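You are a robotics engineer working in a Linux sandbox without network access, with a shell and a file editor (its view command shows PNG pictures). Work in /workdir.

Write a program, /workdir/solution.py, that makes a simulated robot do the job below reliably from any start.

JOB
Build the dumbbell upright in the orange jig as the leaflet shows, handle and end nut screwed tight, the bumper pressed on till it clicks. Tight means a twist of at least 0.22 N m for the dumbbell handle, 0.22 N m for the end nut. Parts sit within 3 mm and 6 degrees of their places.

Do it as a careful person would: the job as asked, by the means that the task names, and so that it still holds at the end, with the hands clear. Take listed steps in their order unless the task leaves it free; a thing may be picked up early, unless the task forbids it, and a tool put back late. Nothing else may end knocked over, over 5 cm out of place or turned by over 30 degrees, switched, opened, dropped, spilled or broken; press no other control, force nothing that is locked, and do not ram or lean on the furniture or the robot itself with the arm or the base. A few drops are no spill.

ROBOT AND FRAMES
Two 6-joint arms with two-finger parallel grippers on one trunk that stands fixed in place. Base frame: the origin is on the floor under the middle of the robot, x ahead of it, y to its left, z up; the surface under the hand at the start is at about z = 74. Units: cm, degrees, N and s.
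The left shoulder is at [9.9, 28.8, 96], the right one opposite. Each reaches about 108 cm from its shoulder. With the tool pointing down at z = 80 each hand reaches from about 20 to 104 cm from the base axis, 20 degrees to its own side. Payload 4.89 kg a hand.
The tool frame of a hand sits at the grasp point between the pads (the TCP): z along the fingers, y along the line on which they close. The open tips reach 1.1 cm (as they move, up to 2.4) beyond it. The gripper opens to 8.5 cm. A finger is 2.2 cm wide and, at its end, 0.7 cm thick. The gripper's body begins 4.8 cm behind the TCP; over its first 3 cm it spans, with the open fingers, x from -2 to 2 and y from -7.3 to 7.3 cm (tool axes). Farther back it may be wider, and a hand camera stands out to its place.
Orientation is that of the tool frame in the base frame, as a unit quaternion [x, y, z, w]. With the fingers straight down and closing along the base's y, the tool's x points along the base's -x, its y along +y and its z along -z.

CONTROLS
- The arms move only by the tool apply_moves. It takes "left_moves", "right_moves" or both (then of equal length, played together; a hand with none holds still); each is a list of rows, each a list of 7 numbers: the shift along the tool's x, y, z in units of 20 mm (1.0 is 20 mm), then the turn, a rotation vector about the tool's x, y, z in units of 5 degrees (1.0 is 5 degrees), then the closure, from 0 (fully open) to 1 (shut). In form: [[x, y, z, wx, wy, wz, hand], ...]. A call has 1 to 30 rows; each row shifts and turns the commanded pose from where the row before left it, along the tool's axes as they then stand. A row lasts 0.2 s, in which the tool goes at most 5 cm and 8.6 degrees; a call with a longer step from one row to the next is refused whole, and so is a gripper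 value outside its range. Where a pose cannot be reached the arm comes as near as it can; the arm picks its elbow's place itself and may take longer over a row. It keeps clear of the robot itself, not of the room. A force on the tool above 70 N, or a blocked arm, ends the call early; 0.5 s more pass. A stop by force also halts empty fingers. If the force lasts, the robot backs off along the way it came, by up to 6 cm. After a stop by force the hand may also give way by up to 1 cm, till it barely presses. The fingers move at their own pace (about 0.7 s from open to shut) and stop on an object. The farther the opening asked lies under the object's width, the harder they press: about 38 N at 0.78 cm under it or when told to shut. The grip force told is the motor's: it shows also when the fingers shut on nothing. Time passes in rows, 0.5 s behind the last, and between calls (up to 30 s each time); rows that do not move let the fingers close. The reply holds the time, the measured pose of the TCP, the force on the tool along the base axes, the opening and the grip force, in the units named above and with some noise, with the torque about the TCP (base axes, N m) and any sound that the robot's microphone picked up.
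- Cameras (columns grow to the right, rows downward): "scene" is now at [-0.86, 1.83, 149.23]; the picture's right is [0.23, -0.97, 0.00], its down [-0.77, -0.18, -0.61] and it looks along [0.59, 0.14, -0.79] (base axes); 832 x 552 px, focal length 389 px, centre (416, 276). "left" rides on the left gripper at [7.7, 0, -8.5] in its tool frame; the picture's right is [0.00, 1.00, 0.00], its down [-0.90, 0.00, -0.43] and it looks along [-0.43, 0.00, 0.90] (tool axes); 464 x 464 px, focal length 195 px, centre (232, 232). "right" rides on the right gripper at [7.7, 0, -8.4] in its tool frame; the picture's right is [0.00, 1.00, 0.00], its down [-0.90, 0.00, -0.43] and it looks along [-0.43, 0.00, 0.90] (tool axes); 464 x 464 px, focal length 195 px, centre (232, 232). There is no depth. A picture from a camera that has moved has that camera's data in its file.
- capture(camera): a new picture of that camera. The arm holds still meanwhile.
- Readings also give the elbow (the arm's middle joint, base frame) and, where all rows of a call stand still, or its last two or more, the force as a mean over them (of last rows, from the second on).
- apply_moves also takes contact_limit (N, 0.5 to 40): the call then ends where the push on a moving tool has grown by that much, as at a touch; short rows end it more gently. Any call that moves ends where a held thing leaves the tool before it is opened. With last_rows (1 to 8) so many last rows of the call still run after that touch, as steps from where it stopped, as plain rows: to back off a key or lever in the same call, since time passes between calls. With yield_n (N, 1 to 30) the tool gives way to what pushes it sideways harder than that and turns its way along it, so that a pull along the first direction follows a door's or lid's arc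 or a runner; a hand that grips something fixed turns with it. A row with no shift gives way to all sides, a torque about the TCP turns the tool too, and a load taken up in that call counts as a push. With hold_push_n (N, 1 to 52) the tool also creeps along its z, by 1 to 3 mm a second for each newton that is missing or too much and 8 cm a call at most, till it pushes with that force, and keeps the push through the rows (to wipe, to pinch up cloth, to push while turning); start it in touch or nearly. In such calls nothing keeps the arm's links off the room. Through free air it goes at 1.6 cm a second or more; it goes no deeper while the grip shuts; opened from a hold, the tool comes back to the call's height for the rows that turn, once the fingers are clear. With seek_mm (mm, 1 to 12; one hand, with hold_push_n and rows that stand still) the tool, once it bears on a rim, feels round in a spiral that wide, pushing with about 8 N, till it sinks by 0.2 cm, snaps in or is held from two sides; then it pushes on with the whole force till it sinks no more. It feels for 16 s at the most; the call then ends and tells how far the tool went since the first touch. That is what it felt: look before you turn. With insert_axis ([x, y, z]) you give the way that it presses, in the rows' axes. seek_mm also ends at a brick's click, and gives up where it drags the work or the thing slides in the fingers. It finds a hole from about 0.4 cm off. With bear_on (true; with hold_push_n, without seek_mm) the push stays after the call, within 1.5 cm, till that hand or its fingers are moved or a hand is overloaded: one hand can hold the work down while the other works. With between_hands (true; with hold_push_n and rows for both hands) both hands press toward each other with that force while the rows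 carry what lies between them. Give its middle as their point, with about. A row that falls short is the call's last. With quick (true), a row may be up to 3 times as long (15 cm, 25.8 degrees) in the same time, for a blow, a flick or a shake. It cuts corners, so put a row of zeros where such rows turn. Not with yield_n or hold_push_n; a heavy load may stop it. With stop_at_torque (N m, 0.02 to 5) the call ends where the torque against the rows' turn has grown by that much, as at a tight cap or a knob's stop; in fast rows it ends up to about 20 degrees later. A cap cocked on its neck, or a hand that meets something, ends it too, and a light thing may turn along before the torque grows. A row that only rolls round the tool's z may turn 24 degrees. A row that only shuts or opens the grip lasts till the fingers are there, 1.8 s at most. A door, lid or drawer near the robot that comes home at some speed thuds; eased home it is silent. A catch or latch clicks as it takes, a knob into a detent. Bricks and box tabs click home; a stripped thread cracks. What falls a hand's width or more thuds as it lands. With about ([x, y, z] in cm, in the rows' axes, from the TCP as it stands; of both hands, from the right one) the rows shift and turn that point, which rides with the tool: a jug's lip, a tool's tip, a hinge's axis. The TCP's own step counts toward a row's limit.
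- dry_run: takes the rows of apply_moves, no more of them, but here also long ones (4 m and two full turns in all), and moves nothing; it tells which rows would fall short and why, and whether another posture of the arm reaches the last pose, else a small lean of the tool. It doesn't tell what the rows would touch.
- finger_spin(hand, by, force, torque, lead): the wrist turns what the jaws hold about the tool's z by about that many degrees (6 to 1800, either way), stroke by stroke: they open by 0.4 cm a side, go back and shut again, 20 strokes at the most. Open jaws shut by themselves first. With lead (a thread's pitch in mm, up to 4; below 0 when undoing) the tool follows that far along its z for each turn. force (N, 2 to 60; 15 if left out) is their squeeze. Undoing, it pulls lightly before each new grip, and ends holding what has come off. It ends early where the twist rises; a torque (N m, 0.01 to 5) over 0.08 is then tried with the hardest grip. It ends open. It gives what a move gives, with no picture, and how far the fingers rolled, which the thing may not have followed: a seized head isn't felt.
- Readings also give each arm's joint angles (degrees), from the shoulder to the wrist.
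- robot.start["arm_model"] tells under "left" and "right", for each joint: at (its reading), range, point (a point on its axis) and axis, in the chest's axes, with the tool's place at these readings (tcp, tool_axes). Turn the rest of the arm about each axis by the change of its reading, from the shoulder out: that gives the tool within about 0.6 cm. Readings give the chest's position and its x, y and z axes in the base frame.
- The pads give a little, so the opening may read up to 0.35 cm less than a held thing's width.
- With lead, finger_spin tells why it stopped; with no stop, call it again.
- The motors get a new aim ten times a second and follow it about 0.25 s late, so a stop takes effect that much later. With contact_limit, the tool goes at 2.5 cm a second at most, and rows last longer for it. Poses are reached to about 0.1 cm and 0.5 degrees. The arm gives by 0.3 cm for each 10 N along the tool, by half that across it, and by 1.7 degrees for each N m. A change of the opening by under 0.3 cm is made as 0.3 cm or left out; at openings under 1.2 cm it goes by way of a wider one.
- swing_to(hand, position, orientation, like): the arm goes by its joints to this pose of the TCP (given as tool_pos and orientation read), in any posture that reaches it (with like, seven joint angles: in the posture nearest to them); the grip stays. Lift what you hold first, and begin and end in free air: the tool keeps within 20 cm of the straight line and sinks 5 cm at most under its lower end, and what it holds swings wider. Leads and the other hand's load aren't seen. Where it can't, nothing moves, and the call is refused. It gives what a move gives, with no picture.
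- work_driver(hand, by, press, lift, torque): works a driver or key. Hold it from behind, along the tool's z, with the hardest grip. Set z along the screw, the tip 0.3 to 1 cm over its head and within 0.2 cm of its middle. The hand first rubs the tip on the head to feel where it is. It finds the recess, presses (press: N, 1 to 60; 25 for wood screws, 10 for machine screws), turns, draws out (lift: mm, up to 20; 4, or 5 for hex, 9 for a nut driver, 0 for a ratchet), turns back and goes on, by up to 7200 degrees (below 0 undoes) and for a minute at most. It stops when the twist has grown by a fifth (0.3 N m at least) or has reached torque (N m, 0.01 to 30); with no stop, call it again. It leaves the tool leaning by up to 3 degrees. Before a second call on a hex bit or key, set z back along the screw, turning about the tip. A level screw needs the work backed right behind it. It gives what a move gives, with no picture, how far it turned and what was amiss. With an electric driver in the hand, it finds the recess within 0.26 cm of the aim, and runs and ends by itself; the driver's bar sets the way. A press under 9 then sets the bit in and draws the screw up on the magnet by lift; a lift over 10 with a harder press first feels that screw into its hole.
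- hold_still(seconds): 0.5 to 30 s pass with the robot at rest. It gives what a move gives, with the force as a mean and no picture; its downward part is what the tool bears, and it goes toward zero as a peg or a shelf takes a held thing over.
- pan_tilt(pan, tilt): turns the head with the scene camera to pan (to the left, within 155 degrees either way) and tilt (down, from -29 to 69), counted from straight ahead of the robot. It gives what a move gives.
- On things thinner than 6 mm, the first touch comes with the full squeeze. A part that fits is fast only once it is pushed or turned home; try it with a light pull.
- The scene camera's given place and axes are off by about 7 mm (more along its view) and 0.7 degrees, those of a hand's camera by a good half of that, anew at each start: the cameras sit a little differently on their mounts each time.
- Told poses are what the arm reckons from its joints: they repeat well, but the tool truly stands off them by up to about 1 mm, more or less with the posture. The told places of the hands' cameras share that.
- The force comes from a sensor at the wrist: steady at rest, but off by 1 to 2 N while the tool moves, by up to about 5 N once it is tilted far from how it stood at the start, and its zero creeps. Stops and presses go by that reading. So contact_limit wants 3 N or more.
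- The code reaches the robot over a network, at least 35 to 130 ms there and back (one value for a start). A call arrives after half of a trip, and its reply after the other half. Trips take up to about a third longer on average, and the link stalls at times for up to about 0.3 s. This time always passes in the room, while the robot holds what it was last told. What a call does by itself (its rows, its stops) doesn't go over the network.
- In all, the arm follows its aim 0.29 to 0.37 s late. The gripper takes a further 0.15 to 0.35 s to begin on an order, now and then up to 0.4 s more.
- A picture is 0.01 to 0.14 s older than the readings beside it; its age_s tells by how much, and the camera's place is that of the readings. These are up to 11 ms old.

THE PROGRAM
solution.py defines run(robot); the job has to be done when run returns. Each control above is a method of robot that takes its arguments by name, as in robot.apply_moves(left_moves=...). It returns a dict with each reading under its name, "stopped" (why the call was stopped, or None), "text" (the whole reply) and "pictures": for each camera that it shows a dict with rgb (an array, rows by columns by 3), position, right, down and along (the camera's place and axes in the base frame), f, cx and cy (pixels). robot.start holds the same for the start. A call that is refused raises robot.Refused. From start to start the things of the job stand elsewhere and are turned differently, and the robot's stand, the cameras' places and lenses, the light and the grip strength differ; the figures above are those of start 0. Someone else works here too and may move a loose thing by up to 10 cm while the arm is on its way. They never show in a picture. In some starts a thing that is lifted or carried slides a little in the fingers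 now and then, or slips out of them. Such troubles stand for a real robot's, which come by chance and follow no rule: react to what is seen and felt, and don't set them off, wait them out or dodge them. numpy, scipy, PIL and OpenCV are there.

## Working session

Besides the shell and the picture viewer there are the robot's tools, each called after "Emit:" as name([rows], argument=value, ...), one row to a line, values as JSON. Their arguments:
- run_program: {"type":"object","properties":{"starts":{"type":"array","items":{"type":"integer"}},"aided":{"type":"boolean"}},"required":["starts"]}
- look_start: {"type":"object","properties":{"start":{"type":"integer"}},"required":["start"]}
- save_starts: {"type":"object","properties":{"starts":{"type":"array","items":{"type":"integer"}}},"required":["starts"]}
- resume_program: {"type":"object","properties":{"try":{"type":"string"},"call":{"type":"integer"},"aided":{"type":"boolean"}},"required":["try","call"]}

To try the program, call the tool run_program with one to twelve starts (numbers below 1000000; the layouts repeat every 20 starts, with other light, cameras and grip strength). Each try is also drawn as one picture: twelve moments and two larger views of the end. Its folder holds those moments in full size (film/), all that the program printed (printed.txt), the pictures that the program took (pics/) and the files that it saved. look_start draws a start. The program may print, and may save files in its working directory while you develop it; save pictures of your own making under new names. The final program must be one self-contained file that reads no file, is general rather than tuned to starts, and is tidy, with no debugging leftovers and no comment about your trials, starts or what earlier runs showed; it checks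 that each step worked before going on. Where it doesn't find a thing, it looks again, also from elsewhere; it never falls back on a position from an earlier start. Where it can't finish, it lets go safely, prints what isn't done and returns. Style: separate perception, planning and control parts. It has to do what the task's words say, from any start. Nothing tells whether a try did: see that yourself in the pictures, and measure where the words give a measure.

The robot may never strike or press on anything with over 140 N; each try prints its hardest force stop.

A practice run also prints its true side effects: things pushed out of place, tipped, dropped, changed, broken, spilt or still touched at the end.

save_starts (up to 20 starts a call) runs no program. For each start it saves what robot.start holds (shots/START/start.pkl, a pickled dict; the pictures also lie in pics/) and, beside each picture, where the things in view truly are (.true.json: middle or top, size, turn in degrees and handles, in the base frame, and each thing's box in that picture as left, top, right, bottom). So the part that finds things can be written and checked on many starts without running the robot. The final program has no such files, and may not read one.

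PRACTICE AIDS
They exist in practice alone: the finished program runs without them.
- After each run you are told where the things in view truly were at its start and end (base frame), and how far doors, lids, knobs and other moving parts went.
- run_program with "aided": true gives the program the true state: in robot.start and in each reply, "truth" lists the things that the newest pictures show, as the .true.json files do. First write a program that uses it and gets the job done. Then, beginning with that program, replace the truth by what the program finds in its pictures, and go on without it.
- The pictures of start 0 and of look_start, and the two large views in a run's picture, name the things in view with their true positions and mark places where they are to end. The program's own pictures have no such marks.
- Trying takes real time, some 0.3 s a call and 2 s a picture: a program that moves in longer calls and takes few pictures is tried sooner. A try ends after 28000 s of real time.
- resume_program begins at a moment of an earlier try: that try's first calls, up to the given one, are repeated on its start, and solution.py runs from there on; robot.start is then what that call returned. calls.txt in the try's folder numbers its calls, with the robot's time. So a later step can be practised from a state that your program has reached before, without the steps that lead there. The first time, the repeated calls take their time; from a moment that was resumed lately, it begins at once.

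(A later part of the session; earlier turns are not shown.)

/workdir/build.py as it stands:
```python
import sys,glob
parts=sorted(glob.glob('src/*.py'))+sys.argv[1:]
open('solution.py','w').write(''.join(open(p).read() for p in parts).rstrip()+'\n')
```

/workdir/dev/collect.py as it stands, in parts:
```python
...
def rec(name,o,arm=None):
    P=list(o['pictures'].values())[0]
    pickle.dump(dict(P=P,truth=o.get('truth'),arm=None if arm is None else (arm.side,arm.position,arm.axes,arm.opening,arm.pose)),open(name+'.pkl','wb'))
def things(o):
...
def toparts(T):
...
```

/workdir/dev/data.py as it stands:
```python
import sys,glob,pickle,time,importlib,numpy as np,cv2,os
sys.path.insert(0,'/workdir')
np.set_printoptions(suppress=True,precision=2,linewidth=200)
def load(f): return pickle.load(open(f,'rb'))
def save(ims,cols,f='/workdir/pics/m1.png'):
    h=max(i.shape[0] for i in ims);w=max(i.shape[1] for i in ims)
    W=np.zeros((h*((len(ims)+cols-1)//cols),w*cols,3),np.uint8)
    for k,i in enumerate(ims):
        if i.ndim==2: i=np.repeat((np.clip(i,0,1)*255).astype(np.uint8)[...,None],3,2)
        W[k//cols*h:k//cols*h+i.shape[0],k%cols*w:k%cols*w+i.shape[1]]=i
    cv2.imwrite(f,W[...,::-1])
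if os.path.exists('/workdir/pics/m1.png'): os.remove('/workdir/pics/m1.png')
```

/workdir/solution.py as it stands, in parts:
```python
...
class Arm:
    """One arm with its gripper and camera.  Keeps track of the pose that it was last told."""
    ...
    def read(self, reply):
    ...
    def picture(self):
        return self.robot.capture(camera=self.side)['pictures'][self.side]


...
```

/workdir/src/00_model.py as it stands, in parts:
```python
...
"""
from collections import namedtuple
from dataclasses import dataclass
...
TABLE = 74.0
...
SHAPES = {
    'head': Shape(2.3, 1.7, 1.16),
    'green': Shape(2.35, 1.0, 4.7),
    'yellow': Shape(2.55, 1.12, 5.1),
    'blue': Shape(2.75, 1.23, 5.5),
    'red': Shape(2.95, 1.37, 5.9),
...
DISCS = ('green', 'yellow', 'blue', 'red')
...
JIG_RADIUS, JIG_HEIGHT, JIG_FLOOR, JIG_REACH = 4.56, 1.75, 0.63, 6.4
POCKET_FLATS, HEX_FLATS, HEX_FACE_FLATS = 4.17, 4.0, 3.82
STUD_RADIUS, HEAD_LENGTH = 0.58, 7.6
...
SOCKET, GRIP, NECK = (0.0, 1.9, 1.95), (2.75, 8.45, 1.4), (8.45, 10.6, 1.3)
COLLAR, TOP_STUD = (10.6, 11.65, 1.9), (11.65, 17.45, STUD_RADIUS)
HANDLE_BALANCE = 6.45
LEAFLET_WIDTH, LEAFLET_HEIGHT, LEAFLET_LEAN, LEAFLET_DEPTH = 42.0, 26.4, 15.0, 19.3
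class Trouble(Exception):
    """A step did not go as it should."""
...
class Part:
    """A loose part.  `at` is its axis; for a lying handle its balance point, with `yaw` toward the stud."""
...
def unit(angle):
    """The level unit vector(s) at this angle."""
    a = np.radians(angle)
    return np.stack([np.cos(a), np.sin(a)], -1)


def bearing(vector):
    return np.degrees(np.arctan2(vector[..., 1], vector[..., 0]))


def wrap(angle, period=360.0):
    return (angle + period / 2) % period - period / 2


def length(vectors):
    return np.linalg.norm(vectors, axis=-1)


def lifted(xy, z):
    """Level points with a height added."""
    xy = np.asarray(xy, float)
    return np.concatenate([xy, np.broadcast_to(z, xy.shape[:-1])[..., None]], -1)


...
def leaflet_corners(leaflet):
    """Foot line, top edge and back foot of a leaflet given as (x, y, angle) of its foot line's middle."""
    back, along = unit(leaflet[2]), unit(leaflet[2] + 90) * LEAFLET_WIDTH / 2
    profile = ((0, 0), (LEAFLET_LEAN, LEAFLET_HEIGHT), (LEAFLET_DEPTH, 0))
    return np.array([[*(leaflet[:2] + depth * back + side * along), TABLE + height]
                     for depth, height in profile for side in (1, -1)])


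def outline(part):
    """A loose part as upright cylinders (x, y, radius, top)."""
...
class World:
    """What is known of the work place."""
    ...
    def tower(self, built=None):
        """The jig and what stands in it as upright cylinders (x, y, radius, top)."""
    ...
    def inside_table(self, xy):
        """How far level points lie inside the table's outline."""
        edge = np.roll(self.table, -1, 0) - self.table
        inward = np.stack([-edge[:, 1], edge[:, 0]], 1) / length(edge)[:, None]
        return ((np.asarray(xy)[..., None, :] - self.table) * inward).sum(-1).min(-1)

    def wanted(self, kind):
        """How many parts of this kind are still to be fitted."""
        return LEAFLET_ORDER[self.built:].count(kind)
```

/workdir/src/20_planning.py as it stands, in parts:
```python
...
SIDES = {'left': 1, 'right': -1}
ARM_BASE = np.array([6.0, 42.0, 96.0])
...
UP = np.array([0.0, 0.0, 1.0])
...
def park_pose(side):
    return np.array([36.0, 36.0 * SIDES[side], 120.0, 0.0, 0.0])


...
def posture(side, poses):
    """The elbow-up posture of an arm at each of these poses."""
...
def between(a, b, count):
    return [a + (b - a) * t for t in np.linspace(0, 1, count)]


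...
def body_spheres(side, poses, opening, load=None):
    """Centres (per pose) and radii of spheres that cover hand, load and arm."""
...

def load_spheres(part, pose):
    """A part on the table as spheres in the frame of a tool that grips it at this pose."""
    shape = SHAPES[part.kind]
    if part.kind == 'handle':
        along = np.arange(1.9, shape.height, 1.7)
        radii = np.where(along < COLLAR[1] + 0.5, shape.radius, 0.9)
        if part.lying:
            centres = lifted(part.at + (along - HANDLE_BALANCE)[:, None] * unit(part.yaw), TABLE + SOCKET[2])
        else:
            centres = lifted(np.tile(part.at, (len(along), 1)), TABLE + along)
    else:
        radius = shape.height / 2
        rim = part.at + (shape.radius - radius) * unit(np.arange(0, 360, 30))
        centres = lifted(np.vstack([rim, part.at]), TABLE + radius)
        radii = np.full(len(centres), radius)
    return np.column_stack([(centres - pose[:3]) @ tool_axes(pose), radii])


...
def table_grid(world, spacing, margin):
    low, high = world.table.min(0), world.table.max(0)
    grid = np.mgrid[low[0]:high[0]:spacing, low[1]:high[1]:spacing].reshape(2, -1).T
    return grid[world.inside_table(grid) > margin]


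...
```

View /workdir/pics/m1.png

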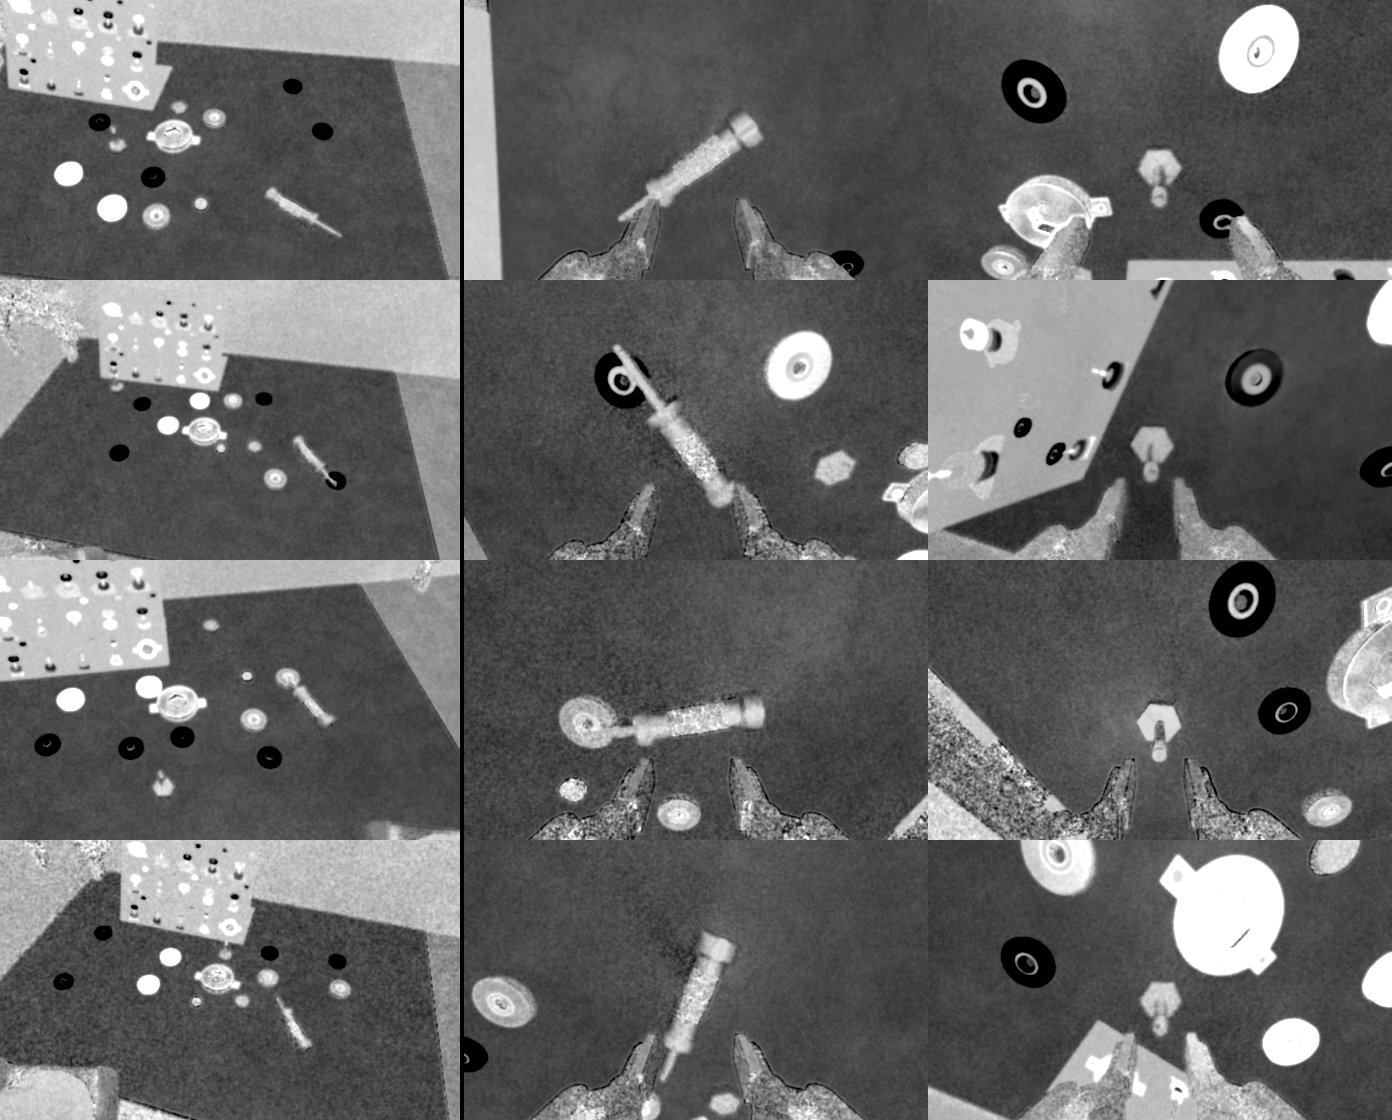

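```bash
cd /workdir
cat > src/10_perception.py <<'E'
# ======================================================================================
# Perception
# ======================================================================================

# hue (angle in the plane of red-blue and magenta-green), its tolerance, and the least saturation
COLOURS = {'green': (-94, 35, 0.25), 'yellow': (-36, 19, 0.22), 'orange': (0, 17, 0.22),
           'red': (37, 20, 0.22), 'blue': (182, 35, 0.2)}
TABLE_GREEN = 0.13      # how much greener the table top is than grey
PLAIN_KINDS = ('head', 'nut', 'bumper')
BALL = np.array([p for p in np.mgrid[-1:2, -1:2, -1:2].reshape(3, -1).T if p.any()], float)
BALL /= length(BALL)[:, None]


def ramp(value, low, high):
    return np.clip((value - low) / (high - low), 0, 1).astype(np.float32)


def circle(radius, z, count=16):
    return lifted(radius * unit(np.arange(count) * 360 / count), z)


def placed(points, places):
    """Points of a thing's own frame at each place (x, y, yaw) on the table."""
    ahead, aside = unit(places[:, None, 2]), unit(places[:, None, 2] + 90)
    return lifted(places[:, None, :2] + points[:, :1] * ahead + points[:, 1:2] * aside, TABLE + points[:, 2])


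class View:
    """A picture with its camera, and maps of how well each pixel fits each material."""

    def __init__(self, picture, mount=None):
        self.rgb = np.asarray(picture['rgb'], np.float32)
        u, _, v = np.linalg.svd(np.array([picture['right'], picture['down'], picture['along']], float))
        self.told_axes, self.told_position = u @ v, np.array(picture['position'], float)
        self.focal, self.centre = picture['f'], np.array([picture['cx'], picture['cy']]) - 0.5
        self.seen = np.ones(self.rgb.shape[:2], np.float32)
        self.maps = {}
        self.correct(np.zeros(7) if mount is None else mount)

    def correct(self, mount):
        """Applies a shift and a turn of the camera in its own axes, and the lens's distortion."""
        self.position = self.told_position + mount[:3] @ self.told_axes
        self.axes = Rotation.from_rotvec(mount[3:6], degrees=True).as_matrix() @ self.told_axes
        self.distortion = mount[6]

    def project(self, points):
        local = (points - self.position) @ self.axes.T
        flat = np.clip(local[..., :2] / np.maximum(local[..., 2:], 1e-3), -40, 40)
        spread = np.minimum((flat ** 2).sum(-1, keepdims=True), 3.0)
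        return flat * (1 + self.distortion * spread) * self.focal + self.centre

    def sample(self, image, points):
        pixels = self.project(points).astype(np.float32).reshape(-1, 2)
        padded = np.pad(pixels, ((0, -len(pixels) % 1024), (0, 0))).reshape(-1, 1024, 2)
        return cv2.remap(image, padded, None, cv2.INTER_LINEAR).ravel()[:len(pixels)].reshape(points.shape[:-1])

    def hide(self, points):
        """Leaves out the pixels that a convex thing with these points covers."""
        points = points[(points - self.position) @ self.axes[2] > 1.0]
        if len(points) > 2:
            cv2.fillConvexPoly(self.seen, cv2.convexHull(self.project(points).round().astype(np.int32)), 0.0)

    def hide_spheres(self, centres, radii):
        for centre, radius in zip(centres, radii):
            if length(centre - self.position) > radius + 1:
                self.hide(centre + radius * BALL)

    def hide_cylinders(self, cylinders, margin):
        for x, y, radius, top in cylinders:
            self.hide(np.vstack([circle(radius + margin, TABLE), circle(radius + margin, top)]) + [x, y, 0])

    def hide_leaflet(self, leaflet):
        corners = leaflet_corners(leaflet)
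        share = np.linspace(0, 1, 12)[:, None, None, None]
        points = (corners[:, None] * share + corners * (1 - share)).reshape(-1, 3)
        self.hide((points[:, None] + 0.8 * BALL[::3]).reshape(-1, 3))

    def read_colours(self, table_points):
        """Makes the maps, with the colours taken against those of the table at these points."""
        log = np.log(cv2.GaussianBlur(self.rgb, (0, 0), 0.7) + 8)
        magenta = (log[..., 0] + log[..., 2]) / 2 - log[..., 1]
        warmth, light = (log[..., 0] - log[..., 2]) / 2, log.mean(2)
        points = table_points[self.sample(self.seen, table_points) > 0.99]
        if len(points) < 30:
            raise Trouble('the table is not in view')
        greenest = self.sample(magenta, points)
        points = points[np.abs(greenest - np.percentile(greenest, 30)) < 0.04]
        magenta -= np.median(self.sample(magenta, points))
        warmth -= np.median(self.sample(warmth, points))
        top = ((np.abs(magenta) < 0.045) & (np.abs(warmth) < 0.14)).astype(np.float32)
        weight = cv2.blur(top * self.seen, (41, 41)) + 1e-3
        light -= (cv2.blur(top * self.seen * light, (41, 41)) + 1e-3 * np.median(self.sample(light, points))) / weight
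        hue = np.degrees(np.arctan2(magenta - TABLE_GREEN, warmth + 0.025))
        saturation = np.hypot(magenta - TABLE_GREEN, warmth + 0.025)
        for name, (angle, tolerance, least) in COLOURS.items():
            self.maps[name] = (ramp(np.abs(wrap(hue - angle)), tolerance + 4, tolerance - 4)
                               * ramp(saturation, least - 0.04, least + 0.06))
        plain = ramp(magenta, 0.025, 0.095) * ramp(saturation, 0.27, 0.19)
        self.maps.update(table=top, plain=plain, light=light, magenta=magenta,
                         dark=ramp(light, -0.4, -0.8) * ramp(saturation, 0.4, 0.3))

    def share(self, name, points):
        """The mean of a map over the last axis of the points, and the share of them that is in view."""
        seen = self.sample(self.seen, points)
        return (self.sample(self.maps[name], points) * seen).sum(-1) / (seen.sum(-1) + 0.3), seen.mean(-1)

    def match(self, probes, places):
        """How well a thing, told by probes (map, points, weight), fits at each place; 0 where it is hidden."""
        shares = [self.share(name, placed(points, places)) for name, points, _ in probes]
        score = sum(weight * mean for (_, _, weight), (mean, _) in zip(probes, shares))
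        return np.where(shares[0][1] > 0.7, score, 0.0)

    def best_match(self, probes, places, spread):
        """The best of these places, refined within `spread` (x, y, yaw), and its score."""
        best = places[np.argmax(self.match(probes, places))]
        offsets = np.mgrid[-2:3, -2:3, -2:3].reshape(3, -1).T / 2
        for scale in (1.0, 0.4):
            near = best + np.unique(offsets * spread * scale, axis=0)
            score = self.match(probes, near)
            best = near[score >= score.max() - 0.01].mean(0)
        return best, float(score.max())

    def bearings(self, xy):
        """Places that face away from the camera."""
        return np.column_stack([xy, bearing(xy - self.position[:2])])


# ---- finding things ----

def patch(along, across, z):
    return np.array([(s, a, z) for s in along for a in across], float)


def round_probes(name, radius, hole, height):
    inside = np.vstack([circle(radius - 0.35, height / 2), circle((radius + hole) / 2 - 0.1, height / 2)])
    return [(name, inside, 1.0), (name, circle(radius + 0.7, height / 2, 24), -0.7)]


def handle_probes(lying):
    grip, stud = np.linspace(3.2, 8.0, 7), np.linspace(12.6, 16.8, 6)
    steel = (0.4, 1.2, 2.1, 9.0, 9.8, 10.6, 11.2)
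    probes = [('dark', patch(grip, (-0.9, 0, 0.9), 0), 0.45), ('plain', patch(steel, (-0.6, 0.6), 0), 0.35),
              ('plain', patch(stud, (0,), 0), 0.3), ('dark', patch(steel[1:-2], (-0.5, 0.5), 0), -0.2),
              ('plain', np.vstack([patch(grip, (-2.3, 2.3), 0), patch(stud, (-1.4, 1.4), 0)]), -0.5)]
    if lying:
        probes.append(('plain', patch((-1.6, -2.6), (-0.5, 0.5), 0), -0.15))
        return [(name, points + [-HANDLE_BALANCE, 0, SOCKET[2]], weight) for name, points, weight in probes]
    return [(name, points[:, ::-1], weight) for name, points, weight in probes]


def leaflet_probes():
    across, half = np.linspace(-19, 19, 20), LEAFLET_WIDTH / 2
    rise = np.linspace(0.02, 0.2, 5)[:, None] * [LEAFLET_LEAN, 0, LEAFLET_HEIGHT]
    paper = np.vstack([patch((0.4,), across, 0.7), rise + [0, half - 0.8, 0], rise - [0, half - 0.8, 0]])
    beside = np.vstack([rise + [0, half + 1.5, 0], rise - [0, half + 1.5, 0]])
    return [('plain', paper, 1.0), ('plain', patch((-1.0,), across, 0), -0.6), ('plain', beside, -0.3)]


def level_grid(low, high, spacing):
    return np.mgrid[low[0]:high[0]:spacing, low[1]:high[1]:spacing].reshape(2, -1).T


def with_yaws(xy, yaws):
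    return np.column_stack([np.repeat(xy, len(yaws), 0), np.tile(yaws, len(xy))])


def find_table(view):
    """The outline of the table top."""
    grid = level_grid((5, -110), (135, 110), 0.5)
    mask = (view.sample(view.maps['table'], lifted(grid, TABLE)) > 0.5).astype(np.uint8).reshape(260, -1)
    mask = cv2.morphologyEx(cv2.medianBlur(mask, 5), cv2.MORPH_OPEN, np.ones((7, 7), np.uint8))
    count, labels, stats, _ = cv2.connectedComponentsWithStats(mask)
    if count < 2:
        raise Trouble('the table is not in view')
    points = grid[labels.ravel() == 1 + np.argmax(stats[1:, cv2.CC_STAT_AREA])].astype(np.float32)
    corners = cv2.boxPoints(cv2.minAreaRect(points)).astype(float)
    return corners[np.argsort(bearing(corners - corners.mean(0)))]


def find_leaflet(view, grid):
    """The leaflet's foot line (x, y, angle), or None."""
    edge = (view.sample(view.maps['plain'], lifted(grid + [1.5, 0], TABLE)) > 0.5) \
        & (view.sample(view.maps['table'], lifted(grid - [1.5, 0], TABLE)) > 0.5)
    if not edge.any():
        return None
    place, score = view.best_match(leaflet_probes(), with_yaws(grid[edge][::2], np.arange(-24, 25, 3)), (1, 2, 3))
    return place if score > 0.55 else None


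def find_round(view, probes, grid, least, apart):
    """The places of round things, best first, with their scores."""
    name, inside, _ = probes[0]
    near = view.sample(cv2.dilate(view.maps[name] * view.seen, np.ones((3, 3))),
                       lifted(grid + [1.3, 0.9], TABLE + inside[0, 2])) > 0.3
    near |= view.sample(view.maps[name], lifted(grid - [1.3, 0.9], TABLE + inside[0, 2])) > 0.3
    near |= view.sample(view.maps[name], lifted(grid, TABLE + inside[0, 2])) > 0.3
    places, found = with_yaws(grid[near], [0.0]), []
    score = view.match(probes, places) if len(places) else np.zeros(0)
    while len(places) and score.max() > least:
        place, best = view.best_match(probes, places[[np.argmax(score)]], (0.5, 0.5, 0))
        found.append((place[:2], best))
        far = length(places[:, :2] - place[:2]) > apart
        places, score = places[far], score[far]
    return found


def find_jig(view, grid):
    found = find_round(view, round_probes('orange', JIG_RADIUS, 2.0, JIG_HEIGHT), grid, 0.4, 9.0)
    return found[0][0] if found else None


def find_handle(view, grid):
    best = None
    for lying, z in ((True, SOCKET[2]), (False, HANDLE_BALANCE)):
        xy = grid[view.share('dark', placed(circle(0.7, z, 6), with_yaws(grid, [0.0])))[0] > 0.6]
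        if len(xy):
            places = with_yaws(xy, np.arange(0, 360, 6)) if lying else view.bearings(xy)
            place, score = view.best_match(handle_probes(lying), places, (0.5, 0.5, 5 * lying))
            if score > (0.55 if best is None else best.score):
                best = Part('handle', place[:2], place[2], lying, score)
    return best


def plain_evidence(view, xy):
    """How much a grey or black blob looks like the head, the nut and the bumper."""
    place = view.bearings(xy[None])
    light = np.median(view.sample(view.maps['light'], placed(circle(0.9, 1.0), place)))
    wide = view.share('plain', placed(patch((-0.4, 0, 0.4), (-1.85, 1.85), 1.5), place))[0][0]
    steel = np.clip(light + 0.65, -0.5, 0.5) * 2 + (wide - 0.4)
    stud = np.array([(0, 0, z) for z in np.linspace(5.6, 7.4, 6)])
    ray = placed(stud, place)[0, -1] - view.position
    shown = HEAD_LENGTH * length(ray[:2]) / abs(ray[2]) > 3.2
    on, seen = view.share('plain', placed(stud, place))
    beside = view.share('plain', placed(np.vstack([stud + [0, 1.5, 0], stud - [0, 1.5, 0]]), place))[0]
    studded = float((on[0] - beside[0] - 0.25 * (1 - beside[0])) * seen[0]) if shown else 0.0
    return {'head': steel + studded, 'nut': steel - studded, 'bumper': -steel - studded}


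def name_plain_parts(view, blobs, world):
    """Gives each wanted kind to the blob that looks most like it; a part known to lie there counts too."""
    evidence = [plain_evidence(view, xy) for xy, _ in blobs]
    for known in world.parts:
        for (xy, _), marks in zip(blobs, evidence):
            if known.kind in marks and length(known.at - xy) < 2.0:
                marks[known.kind] += 0.15
    kinds = [kind for kind in PLAIN_KINDS if world.wanted(kind)]
    picks = [pick for pick in itertools.product(range(-1, len(blobs)), repeat=len(kinds))
             if all(pick.count(i) == 1 for i in pick if i >= 0)]
    best = max(picks, key=lambda pick: sum(evidence[i][kind] + 1.5 * blobs[i][1]
                                           for i, kind in zip(pick, kinds) if i >= 0))
    return [Part(kind, blobs[i][0], score=blobs[i][1]) for i, kind in zip(best, kinds) if i >= 0]


def find_parts(view, grid, world):
    """The wanted parts that this view shows at the points of the grid."""
    parts = [Part(kind, xy, score=score) for kind in DISCS for xy, score in
             find_round(view, round_probes(kind, SHAPES[kind].radius, 1.3, SHAPES[kind].height),
                        grid, 0.35, 3.5)[:world.wanted(kind)]]
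    seen = view.seen.copy()
    handle = find_handle(view, grid) if world.wanted('handle') else None
    if handle:
        parts.append(handle)
    for part in parts:
        view.hide_cylinders(outline(part), 0.2)
    blobs = find_round(view, round_probes('plain', 1.8, 0.0, 2.0), grid, 0.35, 3.0)[:5]
    parts += name_plain_parts(view, blobs, world)
    view.seen = seen
    return parts


E
sed -i 's/^from collections import namedtuple/import itertools\nfrom collections import namedtuple/' src/00_model.py
python - <<'E'
import re
s=open('/workdir/src/20_planning.py').read()
s=s.replace("""    low, high = world.table.min(0), world.table.max(0)
    grid = np.mgrid[low[0]:high[0]:spacing, low[1]:high[1]:spacing].reshape(2, -1).T
""","""    grid = level_grid(world.table.min(0), world.table.max(0), spacing)
""")
open('/workdir/src/20_planning.py','w').write(s)
E
cat > dev/t_scene.py <<'E'
from data import *
os.system('cd /workdir; python build.py')
from solution import *
exec(open('/workdir/dev/collect.py').read().split('def run')[0])
def scene(P,poses):
    v=View(P); w=World()
    for side,(pose,op) in poses.items():
        c,r=body_spheres(side,pose,op); v.hide_spheres(c[0],r+.5)
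    v.read_colours(lifted(level_grid((40,-25),(85,35),1.),TABLE))
    w.table=find_table(v); grid=table_grid(w,.5,2.5)
    w.leaflet=find_leaflet(v,table_grid(w,1.,5.))
    if w.leaflet is not None: v.hide_leaflet(w.leaflet)
    w.jig=find_jig(v,grid)
    if w.jig is not None: v.hide_cylinders(w.tower(),.2)
    w.parts=find_parts(v,grid,w); return v,w
def report(name,w,T,leaf):
    off=np.median([min((q.at-p.at for q in w.parts if q.kind==p.kind),key=length,default=np.zeros(2)) for p in T],0)
    bad=[];E=[]
    for p in T:
        q=min((q for q in w.parts if q.kind==p.kind),key=lambda q:length(q.at-off-p.at),default=None)
        e=99 if q is None else length(q.at-off-p.at)
        if e>1.5 or (p.kind=='handle' and (abs(wrap(q.yaw-p.yaw))>10 or not q.lying)): bad.append((p.kind,round(float(e),1)))
        else: E.append(e)
    print(name,'off',off,'max',round(max(E),2),'leaf',None if leaf is None or w.leaflet is None else w.leaflet-leaf-[*off,0],'tab',(w.table.max(0)-w.table.min(0)).round(),'jig',None if w.jig is None else (w.jig-w.table.mean(0)).round(1),'sc',{k:round(min([p.score for p in w.parts if p.kind in ks],default=0),2) for k,ks in (('d',DISCS),('h',['handle']),('p',PLAIN_KINDS))},bad,'' if w.leaflet is not None else 'NOLEAF')
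if __name__=='__main__':
    import json
    for d in sorted(glob.glob('/workdir/runs/016_*')):
        o=load(d+'/scene.pkl'); t=time.time(); v,w=scene(o['P'],{s:(park_pose(s),8.5) for s in SIDES})
        n=int(d.split('start')[1])%20
        T,leaf=toparts(json.load(open(f'/workdir/shots/{n}/pics/000_scene.true.json'))['things']); report(d[-8:]+' %.1fs'%(time.time()-t),w,T,leaf)
    for n in range(20):
        o=load(f'/workdir/shots/{n}/start.pkl')
        class R: start=o
        v,w=scene(o['pictures']['scene'],{s:(Arm(R,s).pose,8.5) for s in SIDES})
        T,leaf=toparts(json.load(open(f'/workdir/shots/{n}/pics/000_scene.true.json'))['things']); report(n,w,T,leaf)
E
cd dev; python t_scene.py
```

```text
_start20 0.3s off [-0.79  1.21] max 1.06 leaf [-0.4  -1.04  0.13] tab [ 78. 118.] jig [0.9 0.4] sc {'d': 0.87, 'h': 0.97, 'p': 0.79} [] 
_start28 0.3s off [ 1.34 -0.23] max 0.55 leaf [-0.11 -0.09  0.83] tab [ 83. 122.] jig [0.3 1. ] sc {'d': 0.71, 'h': 1.01, 'p': 0.75} [('handle', 1.2)] 
_start29 0.3s off [0.68 1.46] max 1.06 leaf [ 0.07  0.65 -0.26] tab [ 82. 123.] jig [0.9 0.1] sc {'d': 0.91, 'h': 1.01, 'p': 0.71} [('handle', 1.4)] 
_start35 0.3s off [0.26 1.11] max 0.89 leaf [ 0.14  0.19 -0.15] tab [ 80. 122.] jig [0.9 0. ] sc {'d': 0.76, 'h': 0.94, 'p': 0.59} [('yellow', 1.5), ('nut', 42.1)] 
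_start38 0.3s off [ 0.59 -0.98] max 1.26 leaf [ 0.21 -0.07  0.77] tab [ 82. 122.] jig [0.2 1.3] sc {'d': 0.88, 'h': 0.97, 'p': 0.78} [] 
_start43 0.3s off [-0.31 -0.63] max 0.76 leaf [-0.19 -0.05 -0.26] tab [ 81. 120.] jig [0.7 0.6] sc {'d': 0.89, 'h': 1.0, 'p': 0.74} [] 
0 off [-0.68 -1.34] max 0.64 leaf [-0.27 -1.26 -0.45] tab [ 81. 120.] jig [0.7 0.7] sc {'d': 0.84, 'h': 0.95, 'p': 0.73} [('bumper', 66.3)] 
1 off [1.12 0.08] max 0.95 leaf [0.32 0.19 1.41] tab [ 84. 123.] jig [0.6 1.1] sc {'d': 0.83, 'h': 0.99, 'p': 0.75} [] 
2 off [0.78 0.77] max 0.35 leaf [0.03 0.38 0.12] tab [ 81. 121.] jig [ 0.1 -0.1] sc {'d': 0.95, 'h': 0.88, 'p': 0.65} [('handle', 1.5)] 
3 off [ 1.35 -0.45] max 1.43 leaf [ 0.86  0.08 -1.84] tab [ 86. 124.] jig [ 0.5 -0.4] sc {'d': 0.78, 'h': 1.0, 'p': 0.67} [] 
4 off [ 2.21 -0.61] max 1.07 leaf [ 0.51 -0.37 -1.18] tab [ 84. 123.] jig [0.2 0.1] sc {'d': 0.78, 'h': 1.0, 'p': 0.5} [('head', 65.1), ('nut', 18.7)] 
5 off [0.96 0.4 ] max 1.1 leaf [ 0.24 -0.55  0.43] tab [ 80. 121.] jig [0.4 0. ] sc {'d': 0.85, 'h': 0.95, 'p': 0.74} [('red', 26.3)] 
6 off [ 0.83 -0.5 ] max 0.53 leaf None tab [ 81. 120.] jig [1.  0.4] sc {'d': 0.82, 'h': 0.94, 'p': 0.69} [('head', 32.3), ('handle', 0.7)] NOLEAF
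7 off [ 1.22 -0.68] max 0.69 leaf [-0.31 -0.45  0.85] tab [ 83. 121.] jig [0.2 1.1] sc {'d': 0.8, 'h': 0.93, 'p': 0.59} [] 
8 off [-1.23  0.42] max 0.48 leaf [-0.14 -0.41  0.04] tab [ 79. 120.] jig [0.5 0.6] sc {'d': 0.74, 'h': 1.03, 'p': 0.59} [('handle', 0.9), ('bumper', 53.6)] 
9 off [0.72 0.5 ] max 0.74 leaf [-0.17  0.1   0.1 ] tab [ 82. 121.] jig [0.2 0.5] sc {'d': 0.88, 'h': 1.03, 'p': 0.8} [('handle', 0.9)] 
10 off [-0.47 -0.06] max 0.47 leaf [-0.1  -0.04  0.36] tab [ 80. 120.] jig [0.5 0.7] sc {'d': 0.81, 'h': 0.88, 'p': 0.7} [('handle', 1.2)] 
11 off [1.15 0.94] max 0.73 leaf [0.22 0.18 0.03] tab [ 82. 121.] jig [0.3 0. ] sc {'d': 0.92, 'h': 0.93, 'p': 0.75} [('handle', 1.2)] 
12 off [ 2.04 -1.09] max 1.05 leaf [ 0.17 -0.23  0.39] tab [ 82. 121.] jig [-0.   1.2] sc {'d': 0.82, 'h': 1.01, 'p': 0.89} [('handle', 0.9)] 
13 off [0.71 0.55] max 0.99 leaf [0.14 0.52 1.4 ] tab [ 84. 124.] jig [0.2 0.8] sc {'d': 0.83, 'h': 0.9, 'p': 0.74} [('handle', 1.8)] 
14 off [ 1.74 -0.12] max 0.32 leaf [0.26 0.02 1.05] tab [ 82. 121.] jig [-0.1  0.5] sc {'d': 0.9, 'h': 1.03, 'p': 0.81} [('handle', 2.0)] 
15 off [ 1.53 -0.75] max 0.77 leaf [ 0.06 -5.97  0.07] tab [ 80. 120.] jig [0.4 1.1] sc {'d': 0.77, 'h': 0.98, 'p': 0.64} [] 
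16 off [1.77 0.12] max 1.25 leaf [0.6  0.06 1.06] tab [ 82. 122.] jig [0.4 0.6] sc {'d': 0.87, 'h': 0.97, 'p': 0.75} [('handle', 1.6)] 
17 off [0.55 1.4 ] max 0.9 leaf None tab [ 83. 122.] jig [ 0.7 -0.1] sc {'d': 0.94, 'h': 0.96, 'p': 0.75} [('handle', 1.8)] 
18 off [-0.56 -1.58] max 1.49 leaf [-0.5   0.    1.73] tab [ 83. 121.] jig [0.  1.3] sc {'d': 0.89, 'h': 0.96, 'p': 0.68} [] 
19 off [-1.34 -1.66] max 0.52 leaf [-0.52 -0.34  0.23] tab [ 81. 120.] jig [-0.2  0.9] sc {'d': 0.89, 'h': 0.87, 'p': 0.71} [] 
```

```bash
cd /workdir/dev; cat > t2.py <<'E'
from t_scene import *
import json
def draw(v,w,box,sc=3):
    im=(v.rgb*(.5+.5*v.seen[...,None])).astype(np.uint8); l,t,r,b=box
    im=cv2.resize(im[t:b,l:r],None,fx=sc,fy=sc,interpolation=cv2.INTER_CUBIC)
    for p in w.parts:
        for x,y,rr,top in outline(p):
            for u in ((v.project(circle(rr,top,8)+[x,y,0])+.5-[l,t])*sc).astype(int): cv2.circle(im,tuple(map(int,u)),1,(0,255,255),-1)
        u=((v.project(lifted(p.at,TABLE))+.5-[l,t])*sc).astype(int); cv2.putText(im,p.kind[:3],(int(u[0])+10,int(u[1])+20),0,.5,(255,255,0))
    return im
if __name__=='__main__':
  ims=[]
  for n in (28,29,35):
    o=load(f'/workdir/runs/016_start{n}/scene.pkl'); v,w=scene(o['P'],{s:(park_pose(s),8.5) for s in SIDES})
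    T,leaf=toparts(json.load(open(f'/workdir/shots/{n%20}/pics/000_scene.true.json'))['things'])
    print([p for p in w.parts if p.kind=='handle'],[p for p in T if p.kind=='handle'])
    if n==35:
        print([p for p in w.parts if p.kind in PLAIN_KINDS]); ims.append(draw(v,w,(230,170,640,380)))
  save(ims,1)
E
python t2.py
```

```text
[Part(kind='handle', at=array([ 60.61, -12.46]), yaw=np.float64(217.78571428571428), lying=True, score=1.00956130027771)] [Part(kind='handle', at=array([ 58.16, -11.86]), yaw=-130.0, lying=True, score=0.0)]
[Part(kind='handle', at=array([ 53.48, -31.06]), yaw=np.float64(22.07894736842105), lying=True, score=1.013545036315918)] [Part(kind='handle', at=array([ 51.76, -31.56]), yaw=9.0, lying=True, score=0.0)]
[Part(kind='handle', at=array([47.81, -4.01]), yaw=np.float64(37.095238095238095), lying=True, score=0.9402591586112976)] [Part(kind='handle', at=array([47.  , -4.94]), yaw=33.0, lying=True, score=0.0)]
[Part(kind='head', at=array([68.03, 20.15]), yaw=0.0, lying=False, score=0.8996342420578003), Part(kind='nut', at=array([20.99, 39.46]), yaw=0.0, lying=False, score=0.585149884223938), Part(kind='bumper', at=array([48.72, 22.75]), yaw=0.0, lying=False, score=0.7230539917945862)]
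```

View /workdir/pics/m1.png

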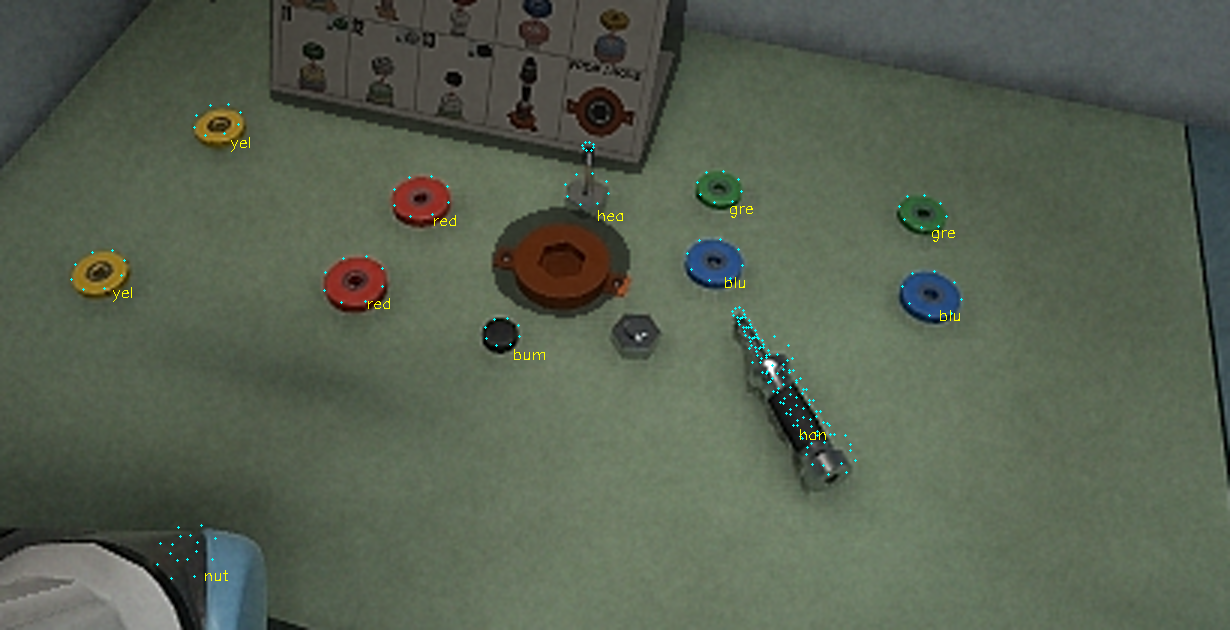

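```bash
cd /workdir
cat > src/11_measuring.py <<'E'
# ---- measuring things by their edges ----

# A body's state: (x, y, z of its underside, yaw, lean about x, lean about y, growth of its outline)
ON_TABLE = np.array([2.0, 2.0, 1e-3, 20.0, 1e-3, 1e-3, 0.08])
ANYHOW = np.array([2.0, 2.0, 1.0, 20.0, 15.0, 15.0, 0.02])
Fit = namedtuple('Fit', 'state quality')


def ring_edges(radius, z, count=48, wall=0.0):
    """Edge points (x, y, z, outward x, outward y, height of the wall below that may show)."""
    outward = unit(np.arange(count) * 360 / count)
    return np.column_stack([lifted(radius * outward, z), outward, np.full(count, wall)])


def hexagon_edges(flats, z):
    outward = np.repeat(unit(np.arange(0, 360, 60)), 8, 0)
    along = np.tile(np.linspace(-0.21, 0.21, 8), 6)[:, None] * outward[:, ::-1] * [-1, 1]
    return np.column_stack([lifted(flats * (outward / 2 + along), z), outward, np.zeros(len(outward))])


def part_edges(kind):
    shape = SHAPES[kind]
    if kind in DISCS:
        return np.vstack([ring_edges(shape.radius, shape.height - 0.05, wall=shape.height - 0.1),
                          ring_edges(1.25, shape.height, 32) * [1, 1, 1, 0.01, 0.01, 1]])
    if kind == 'bumper':
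        return ring_edges(shape.radius, shape.height - 0.08, wall=shape.height - 0.12)
    if kind == 'handle':
        return ring_edges(COLLAR[2] - 0.03, COLLAR[1] - 0.05)
    return hexagon_edges((HEX_FLATS + HEX_FACE_FLATS) / 2, shape.height - 0.05)


def body_axes(state):
    return (Rotation.from_rotvec([state[4], state[5], 0], degrees=True)
            * Rotation.from_rotvec([0, 0, state[3]], degrees=True)).as_matrix()


def edges_in_view(view, edges, state):
    """The points and tangents of a body's edges; where a wall shows, those of its foot."""
    axes, outward = body_axes(state), lifted(edges[:, 3:5], 0.0)
    points = state[:3] + (edges[:, :3] + state[6] * outward) @ axes.T
    facing = ((view.position - points) * (outward @ axes.T)).sum(1) > 0
    return points - (facing * edges[:, 5])[:, None] * axes[:, 2], np.cross(UP, outward) @ axes.T


def seek_edges(view, image, points, tangents, reach):
    """For each point the strongest edge within `reach` pixels across it: place, normal and strength."""
    pixels = view.project(points)
    along = view.project(points + 0.01 * tangents) - pixels
    along /= np.maximum(length(along), 1e-9)[:, None]
    across, steps = along[:, ::-1] * [1, -1], np.arange(-reach - 2, reach + 2.01, 0.25)
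    profile = 0
    for offset in (-1.2, 0, 1.2):
        at = (pixels + offset * along)[:, None] + across[:, None] * steps[:, None]
        profile = profile + np.atleast_3d(cv2.remap(image, at.astype(np.float32), None, cv2.INTER_CUBIC)) / 3
    slope = 4 * length(gaussian_filter1d(profile, 2.8, axis=1, order=1))
    peak, rows = slope[:, 8:-8].argmax(1) + 8, np.arange(len(points))
    before, top, after = slope[rows, peak - 1], slope[rows, peak], slope[rows, peak + 1]
    shift = steps[peak] + 0.125 * np.clip((before - after) / np.minimum(before - 2 * top + after, -1e-6), -1, 1)
    usable = (view.sample(view.seen, points) > 0.99) & (top >= before) & (top >= after) & (top > 2.0)
    return pixels + across * shift[:, None], across, top * usable


def fit_edges(views, images, model, start, spread, reaches):
    """Adjusts the unknowns till model(unknowns, view) lies on the pictures' edges.  `spread` is their prior."""
    scaled, misses = np.zeros(len(start)), np.zeros(0)
    for reach in reaches:
        found = [seek_edges(view, image, *model(start + scaled * spread, view), reach)
                 for view, image in zip(views, images)]

        def residuals(x):
            return np.concatenate([((view.project(model(start + x * spread, view)[0]) - at) * across).sum(1)[power > 0]
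                                   for view, (at, across, power) in zip(views, found)] + [0.25 * x])
        result = least_squares(residuals, scaled, loss='cauchy', f_scale=max(0.3, reach / 5), max_nfev=25)
        scaled, misses = result.x, result.fun[:-len(start)]
    state = start + scaled * spread
    in_view = sum((view.sample(view.seen, model(state, view)[0]) > 0.99).sum() for view in views)
    return Fit(state, (np.abs(misses) < 0.6).sum() / max(in_view, 20))


def measure(view, kind, start, spread, reaches=(5, 3, 2, 1.5)):
    """Fits a part's edges from a first guess at its state."""
    edges = part_edges(kind)
    image = view.maps['magenta'] * 250 if kind in ('head', 'nut') else view.rgb
    return fit_edges([view], [image], lambda state, view: edges_in_view(view, edges, state),
                     np.array(start, float), spread, reaches)


def hexagon_yaw(view, xy):
    """The direction of a flat of the head or the nut on the table."""
    corners, flats = 2.0 * unit(np.arange(30, 390, 60)), 2.15 * unit(np.arange(0, 360, 60))
    probes = [('plain', lifted(corners, 1.65), 1.0), ('plain', lifted(flats, 1.65), -1.0)]
    return view.best_match(probes, with_yaws(xy[None], np.arange(0, 60, 5)), (0.2, 0.2, 4))[0][2]


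def measure_lying_handle(view, part):
    """Fits the sides and ends of the black grip."""
    side = patch(np.linspace(GRIP[0] + 0.4, GRIP[1] - 0.4, 16), (-1, 1), 0)
    ends = patch(GRIP[:2], np.linspace(-0.5, 0.5, 7), 0)

    def model(state, view):
        axis, middle = lifted(unit(state[2]), 0.0), lifted(state[:2], TABLE + SOCKET[2])
        aside = np.cross(axis, view.position - middle)
        aside /= length(aside)
        toward, radius = np.cross(aside, axis), GRIP[2] + state[3]
        points = [(side[:, :1] - HANDLE_BALANCE) * axis + side[:, 1:2] * radius * aside,
                  (ends[:, :1] - HANDLE_BALANCE) * axis
                  + radius * (np.sin(ends[:, 1:2]) * aside + np.cos(ends[:, 1:2]) * toward)]
        return middle + np.vstack(points), np.vstack([np.tile(axis, (len(side), 1)), np.tile(aside, (len(ends), 1))])
    return fit_edges([view], [view.rgb], model, np.array([*part.at, part.yaw, 0.0]),
                     np.array([1.0, 1.0, 8.0, 0.1]), (5, 3, 2))


def measure_on_table(view, part):
    """Refines the place of a part that was found in this view.  Returns how well its edges fit."""
    if part.kind == 'handle' and part.lying:
        fit = measure_lying_handle(view, part)
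        part.at, part.yaw = fit.state[:2], fit.state[2]
        return fit.quality
    yaw = hexagon_yaw(view, part.at) if part.kind in ('head', 'nut') else 0.0
    fit = measure(view, part.kind, [*part.at, TABLE, yaw, 0, 0, 0], ON_TABLE)
    part.at, part.yaw = fit.state[:2], fit.state[3]
    return fit.quality


def calibrate(views, jig):
    """From views of the empty jig: the camera's mount, the jig's state, and how well the edges fit."""
    rim, pocket = ring_edges(JIG_RADIUS, JIG_HEIGHT, 72), hexagon_edges(POCKET_FLATS, JIG_HEIGHT)
    images = [view.rgb for view in views]

    def model_of(edges):
        def model(unknowns, view):
            view.correct(unknowns[7:])
            return edges_in_view(view, edges, unknowns[:7])
        return model

    def centres(x):
        misses = []
        for view, (spot, _) in zip(views, spots):
            view.correct(np.r_[x[2:], 0])
            misses.append(view.project(lifted(x[:2], TABLE + JIG_HEIGHT / 2)) - spot)
        return np.concatenate(misses + [x[2:] * 3])
    spots = []
    for view in views:
        found = find_jig(view, level_grid(jig - 5, jig + 5, 0.4))
        if found is None:
            raise Trouble('the jig is not in view')
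        spots.append((view.project(lifted(found, TABLE + JIG_HEIGHT / 2)), found))
    rough = least_squares(centres, np.r_[jig, np.zeros(6)]).x
    spread = np.array([1, 1, 0.08, 1e-3, 1e-3, 1e-3, 0.02, 0.4, 0.4, 0.5, 0.5, 0.5, 0.5, 0.02])
    state = fit_edges(views, images, model_of(rim), np.r_[rough[:2], TABLE, np.zeros(4), rough[2:], 0],
                      spread, (7, 4, 2)).state

    def pocket_strength(yaw):
        return sum(seek_edges(view, view.rgb, *model_of(pocket)(np.r_[state[:3], yaw, state[4:]], view), 1)[2].sum()
                   for view in views)
    state[2:4], spread[3] = (TABLE, max(np.arange(0, 60, 3), key=pocket_strength)), 5.0
    fit = fit_edges(views, images, model_of(np.vstack([rim, pocket])), state, spread, (3, 2, 1.5))
    return fit.state[7:], fit.state[:7], fit.quality


E
python - <<'E'
s=open('/workdir/src/20_planning.py').read()
s=s.replace("""def load_spheres(part, pose):""","""def arm_cover(side, pose, opening, load=None):
    \"\"\"Spheres that cover all that a camera may see of an arm.\"\"\"
    centres, radii = body_spheres(side, pose, opening, load)
    arm = posture(side, pose)
    offset = arm.shoulder[0] - ARM_BASE * [1, SIDES[side], 1]
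    upper = between(arm.shoulder[0] - offset, arm.shoulder[0], 3) + between(arm.shoulder[0], arm.elbow[0] + offset, 8)
    return np.vstack([centres[0], upper, arm.elbow]), np.r_[radii + 0.25, np.full(len(upper) + 1, 10.0)]


def load_spheres(part, pose):""")
open('/workdir/src/20_planning.py','w').write(s)
s=open('/workdir/src/10_perception.py').read()
s=s.replace("""    blobs = find_round(view, round_probes('plain', 1.8, 0.0, 2.0), grid, 0.35, 3.0)[:5]
""","""    probes = round_probes('plain', 1.8, 0.0, 2.0) + [('plain', circle(3.8, 1.0, 24), -0.5)]
    blobs = find_round(view, probes, grid, 0.38, 3.0)[:5]
""")
open('/workdir/src/10_perception.py','w').write(s)
s=open('/workdir/dev/t_scene.py').read()
s=s.replace("c,r=body_spheres(side,pose,op); v.hide_spheres(c[0],r+.5)","v.hide_spheres(*arm_cover(side,pose,op))").replace(">10 or",">20 or").replace("v.hide_cylinders(w.tower(),.2)","v.hide_cylinders(w.tower(),.4)")
open('/workdir/dev/t_scene.py','w').write(s)
E
cat > dev/t_cal.py <<'E'
from t_scene import *
import json
def handview(o,w,mount=None,hide_jig=True):
    side,pos,axes,op,pose=o['arm']; v=View(o['P'],mount)
    v.hide_spheres(*arm_cover(side,pose,op)); v.hide_leaflet(w.leaflet)
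    if hide_jig: v.hide_cylinders(w.tower(),.2)
    g=table_grid(w,.5,2.5); g=g[length(g-v.position[:2])<28]
    v.read_colours(lifted(g[::7],TABLE)); return v,g
if __name__=='__main__':
  out={}
  for d in sorted(glob.glob('/workdir/runs/016_*')):
    v,w=scene(load(d+'/scene.pkl')['P'],{s:(park_pose(s),8.5) for s in SIDES}); M={}
    for side in SIDES:
        V=[handview(load(f),w,None,False)[0] for f in sorted(glob.glob(f'{d}/jig_{side}*.pkl'))]
        t=time.time(); m,j,q=calibrate(V,w.jig); M[side]=m
        print(d[-7:],side[0],len(V),np.array2string(m,precision=3),np.array2string(j[[0,1,2,3,6]],precision=3),round(q,2),round(time.time()-t,1))
    off=j[:2]-w.jig; w.jig=j[:2]; w.leaflet[:2]+=off; w.table+=off
    for p in w.parts: p.at=p.at+off
    out[d]=(w,M)
  pickle.dump(out,open('cal16.pkl','wb'))
E
cd dev; python t_scene.py | grep -v '\[\] $' | cut -c1-12,60-; python t_cal.py
```

```text
_start35 0.3.15] tab [ 80. 122.] jig [0.9 0. ] sc {'d': 0.76, 'h': 0.94, 'p': 0.72} [('yellow', 1.7)] 
0 off [-0.68 81. 120.] jig [0.7 0.7] sc {'d': 0.84, 'h': 0.95, 'p': 0.76} [('bumper', 66.1)] 
4 off [ 2.21 84. 123.] jig [0.2 0.1] sc {'d': 0.78, 'h': 1.0, 'p': 0.82} [('head', 17.8), ('nut', 18.7)] 
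5 off [0.95 . 121.] jig [0.4 0. ] sc {'d': 0.85, 'h': 0.95, 'p': 0.74} [('red', 26.3)] 
6 off [ 0.83[1.  0.4] sc {'d': 0.82, 'h': 0.94, 'p': 0.94} [('bumper', 13.8)] NOLEAF
10 off [-0.3[ 80. 120.] jig [0.5 0.7] sc {'d': 0.81, 'h': 0.88, 'p': 0.52} [('bumper', 66.5)] 
13 off [0.71 124.] jig [0.2 0.8] sc {'d': 0.83, 'h': 0.9, 'p': 0.74} [('handle', 1.8)] 
14 off [ 1.72. 121.] jig [-0.1  0.5] sc {'d': 0.9, 'h': 1.03, 'p': 0.81} [('handle', 2.0)] 
16 off [ 1.82. 122.] jig [0.4 0.6] sc {'d': 0.87, 'h': 0.97, 'p': 0.75} [('yellow', 21.1), ('handle', 1.6)] 
17 off [0.550.7 -0.1] sc {'d': 0.94, 'h': 0.96, 'p': 0.75} [('handle', 1.8)] Traceback (most recent call last):
  File "/workdir/dev/t_cal.py", line 15, in <module>
    t=time.time(); m,j,q=calibrate(V,w.jig); M[side]=m
                         ~~~~~~~~~^^^^^^^^^
  File "/workdir/solution.py", line 577, in calibrate
    raise Trouble('the jig is not in view')
solution.Trouble: the jig is not in view
```

```bash
cd /workdir/dev; cat > t3.py <<'E'
from t_cal import *
from t2 import draw
d='/workdir/runs/016_start20'
v,w=scene(load(d+'/scene.pkl')['P'],{s:(park_pose(s),8.5) for s in SIDES}); ims=[]
for f in sorted(glob.glob(f'{d}/jig_left*.pkl'))[:4]+sorted(glob.glob(f'{d}/look*handle.pkl'))+sorted(glob.glob(f'{d}/look*head.pkl')):
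    v,g=handview(load(f),w,None,False); print(find_jig(v,level_grid(w.jig-5,w.jig+5,.4)))
    im=v.rgb.copy(); im[...,0]+=60*(1-v.seen); im[...,2]+=100*v.maps['orange']; ims.append(np.clip(im,0,255).astype(np.uint8))
save(ims,3)
for n in (0,10):
    o=load(f'/workdir/shots/{n}/start.pkl')
    class R: start=o
    v,w=scene(o['pictures']['scene'],{s:(Arm(R,s).pose,8.5) for s in SIDES}); print([(p.kind,p.at,round(p.score,2),w.inside_table(p.at).round(1)) for p in w.parts if p.kind in PLAIN_KINDS])
E
python t3.py
```

```text
[68.54 18.55]
[67.85 17.87]
None
[68.03 18.4 ]
None
[67.58 16.91]
[('head', array([62.29, 30.36]), 0.95, np.float64(34.9)), ('nut', array([77.24, 17.86]), 0.96, np.float64(29.9)), ('bumper', array([101.21, -31.79]), 0.76, np.float64(5.6))]
[('head', array([41.55, 14.12]), 0.88, np.float64(19.0)), ('nut', array([48.84,  0.66]), 0.98, np.float64(26.3)), ('bumper', array([100.58, -36.12]), 0.52, np.float64(2.4))]
```

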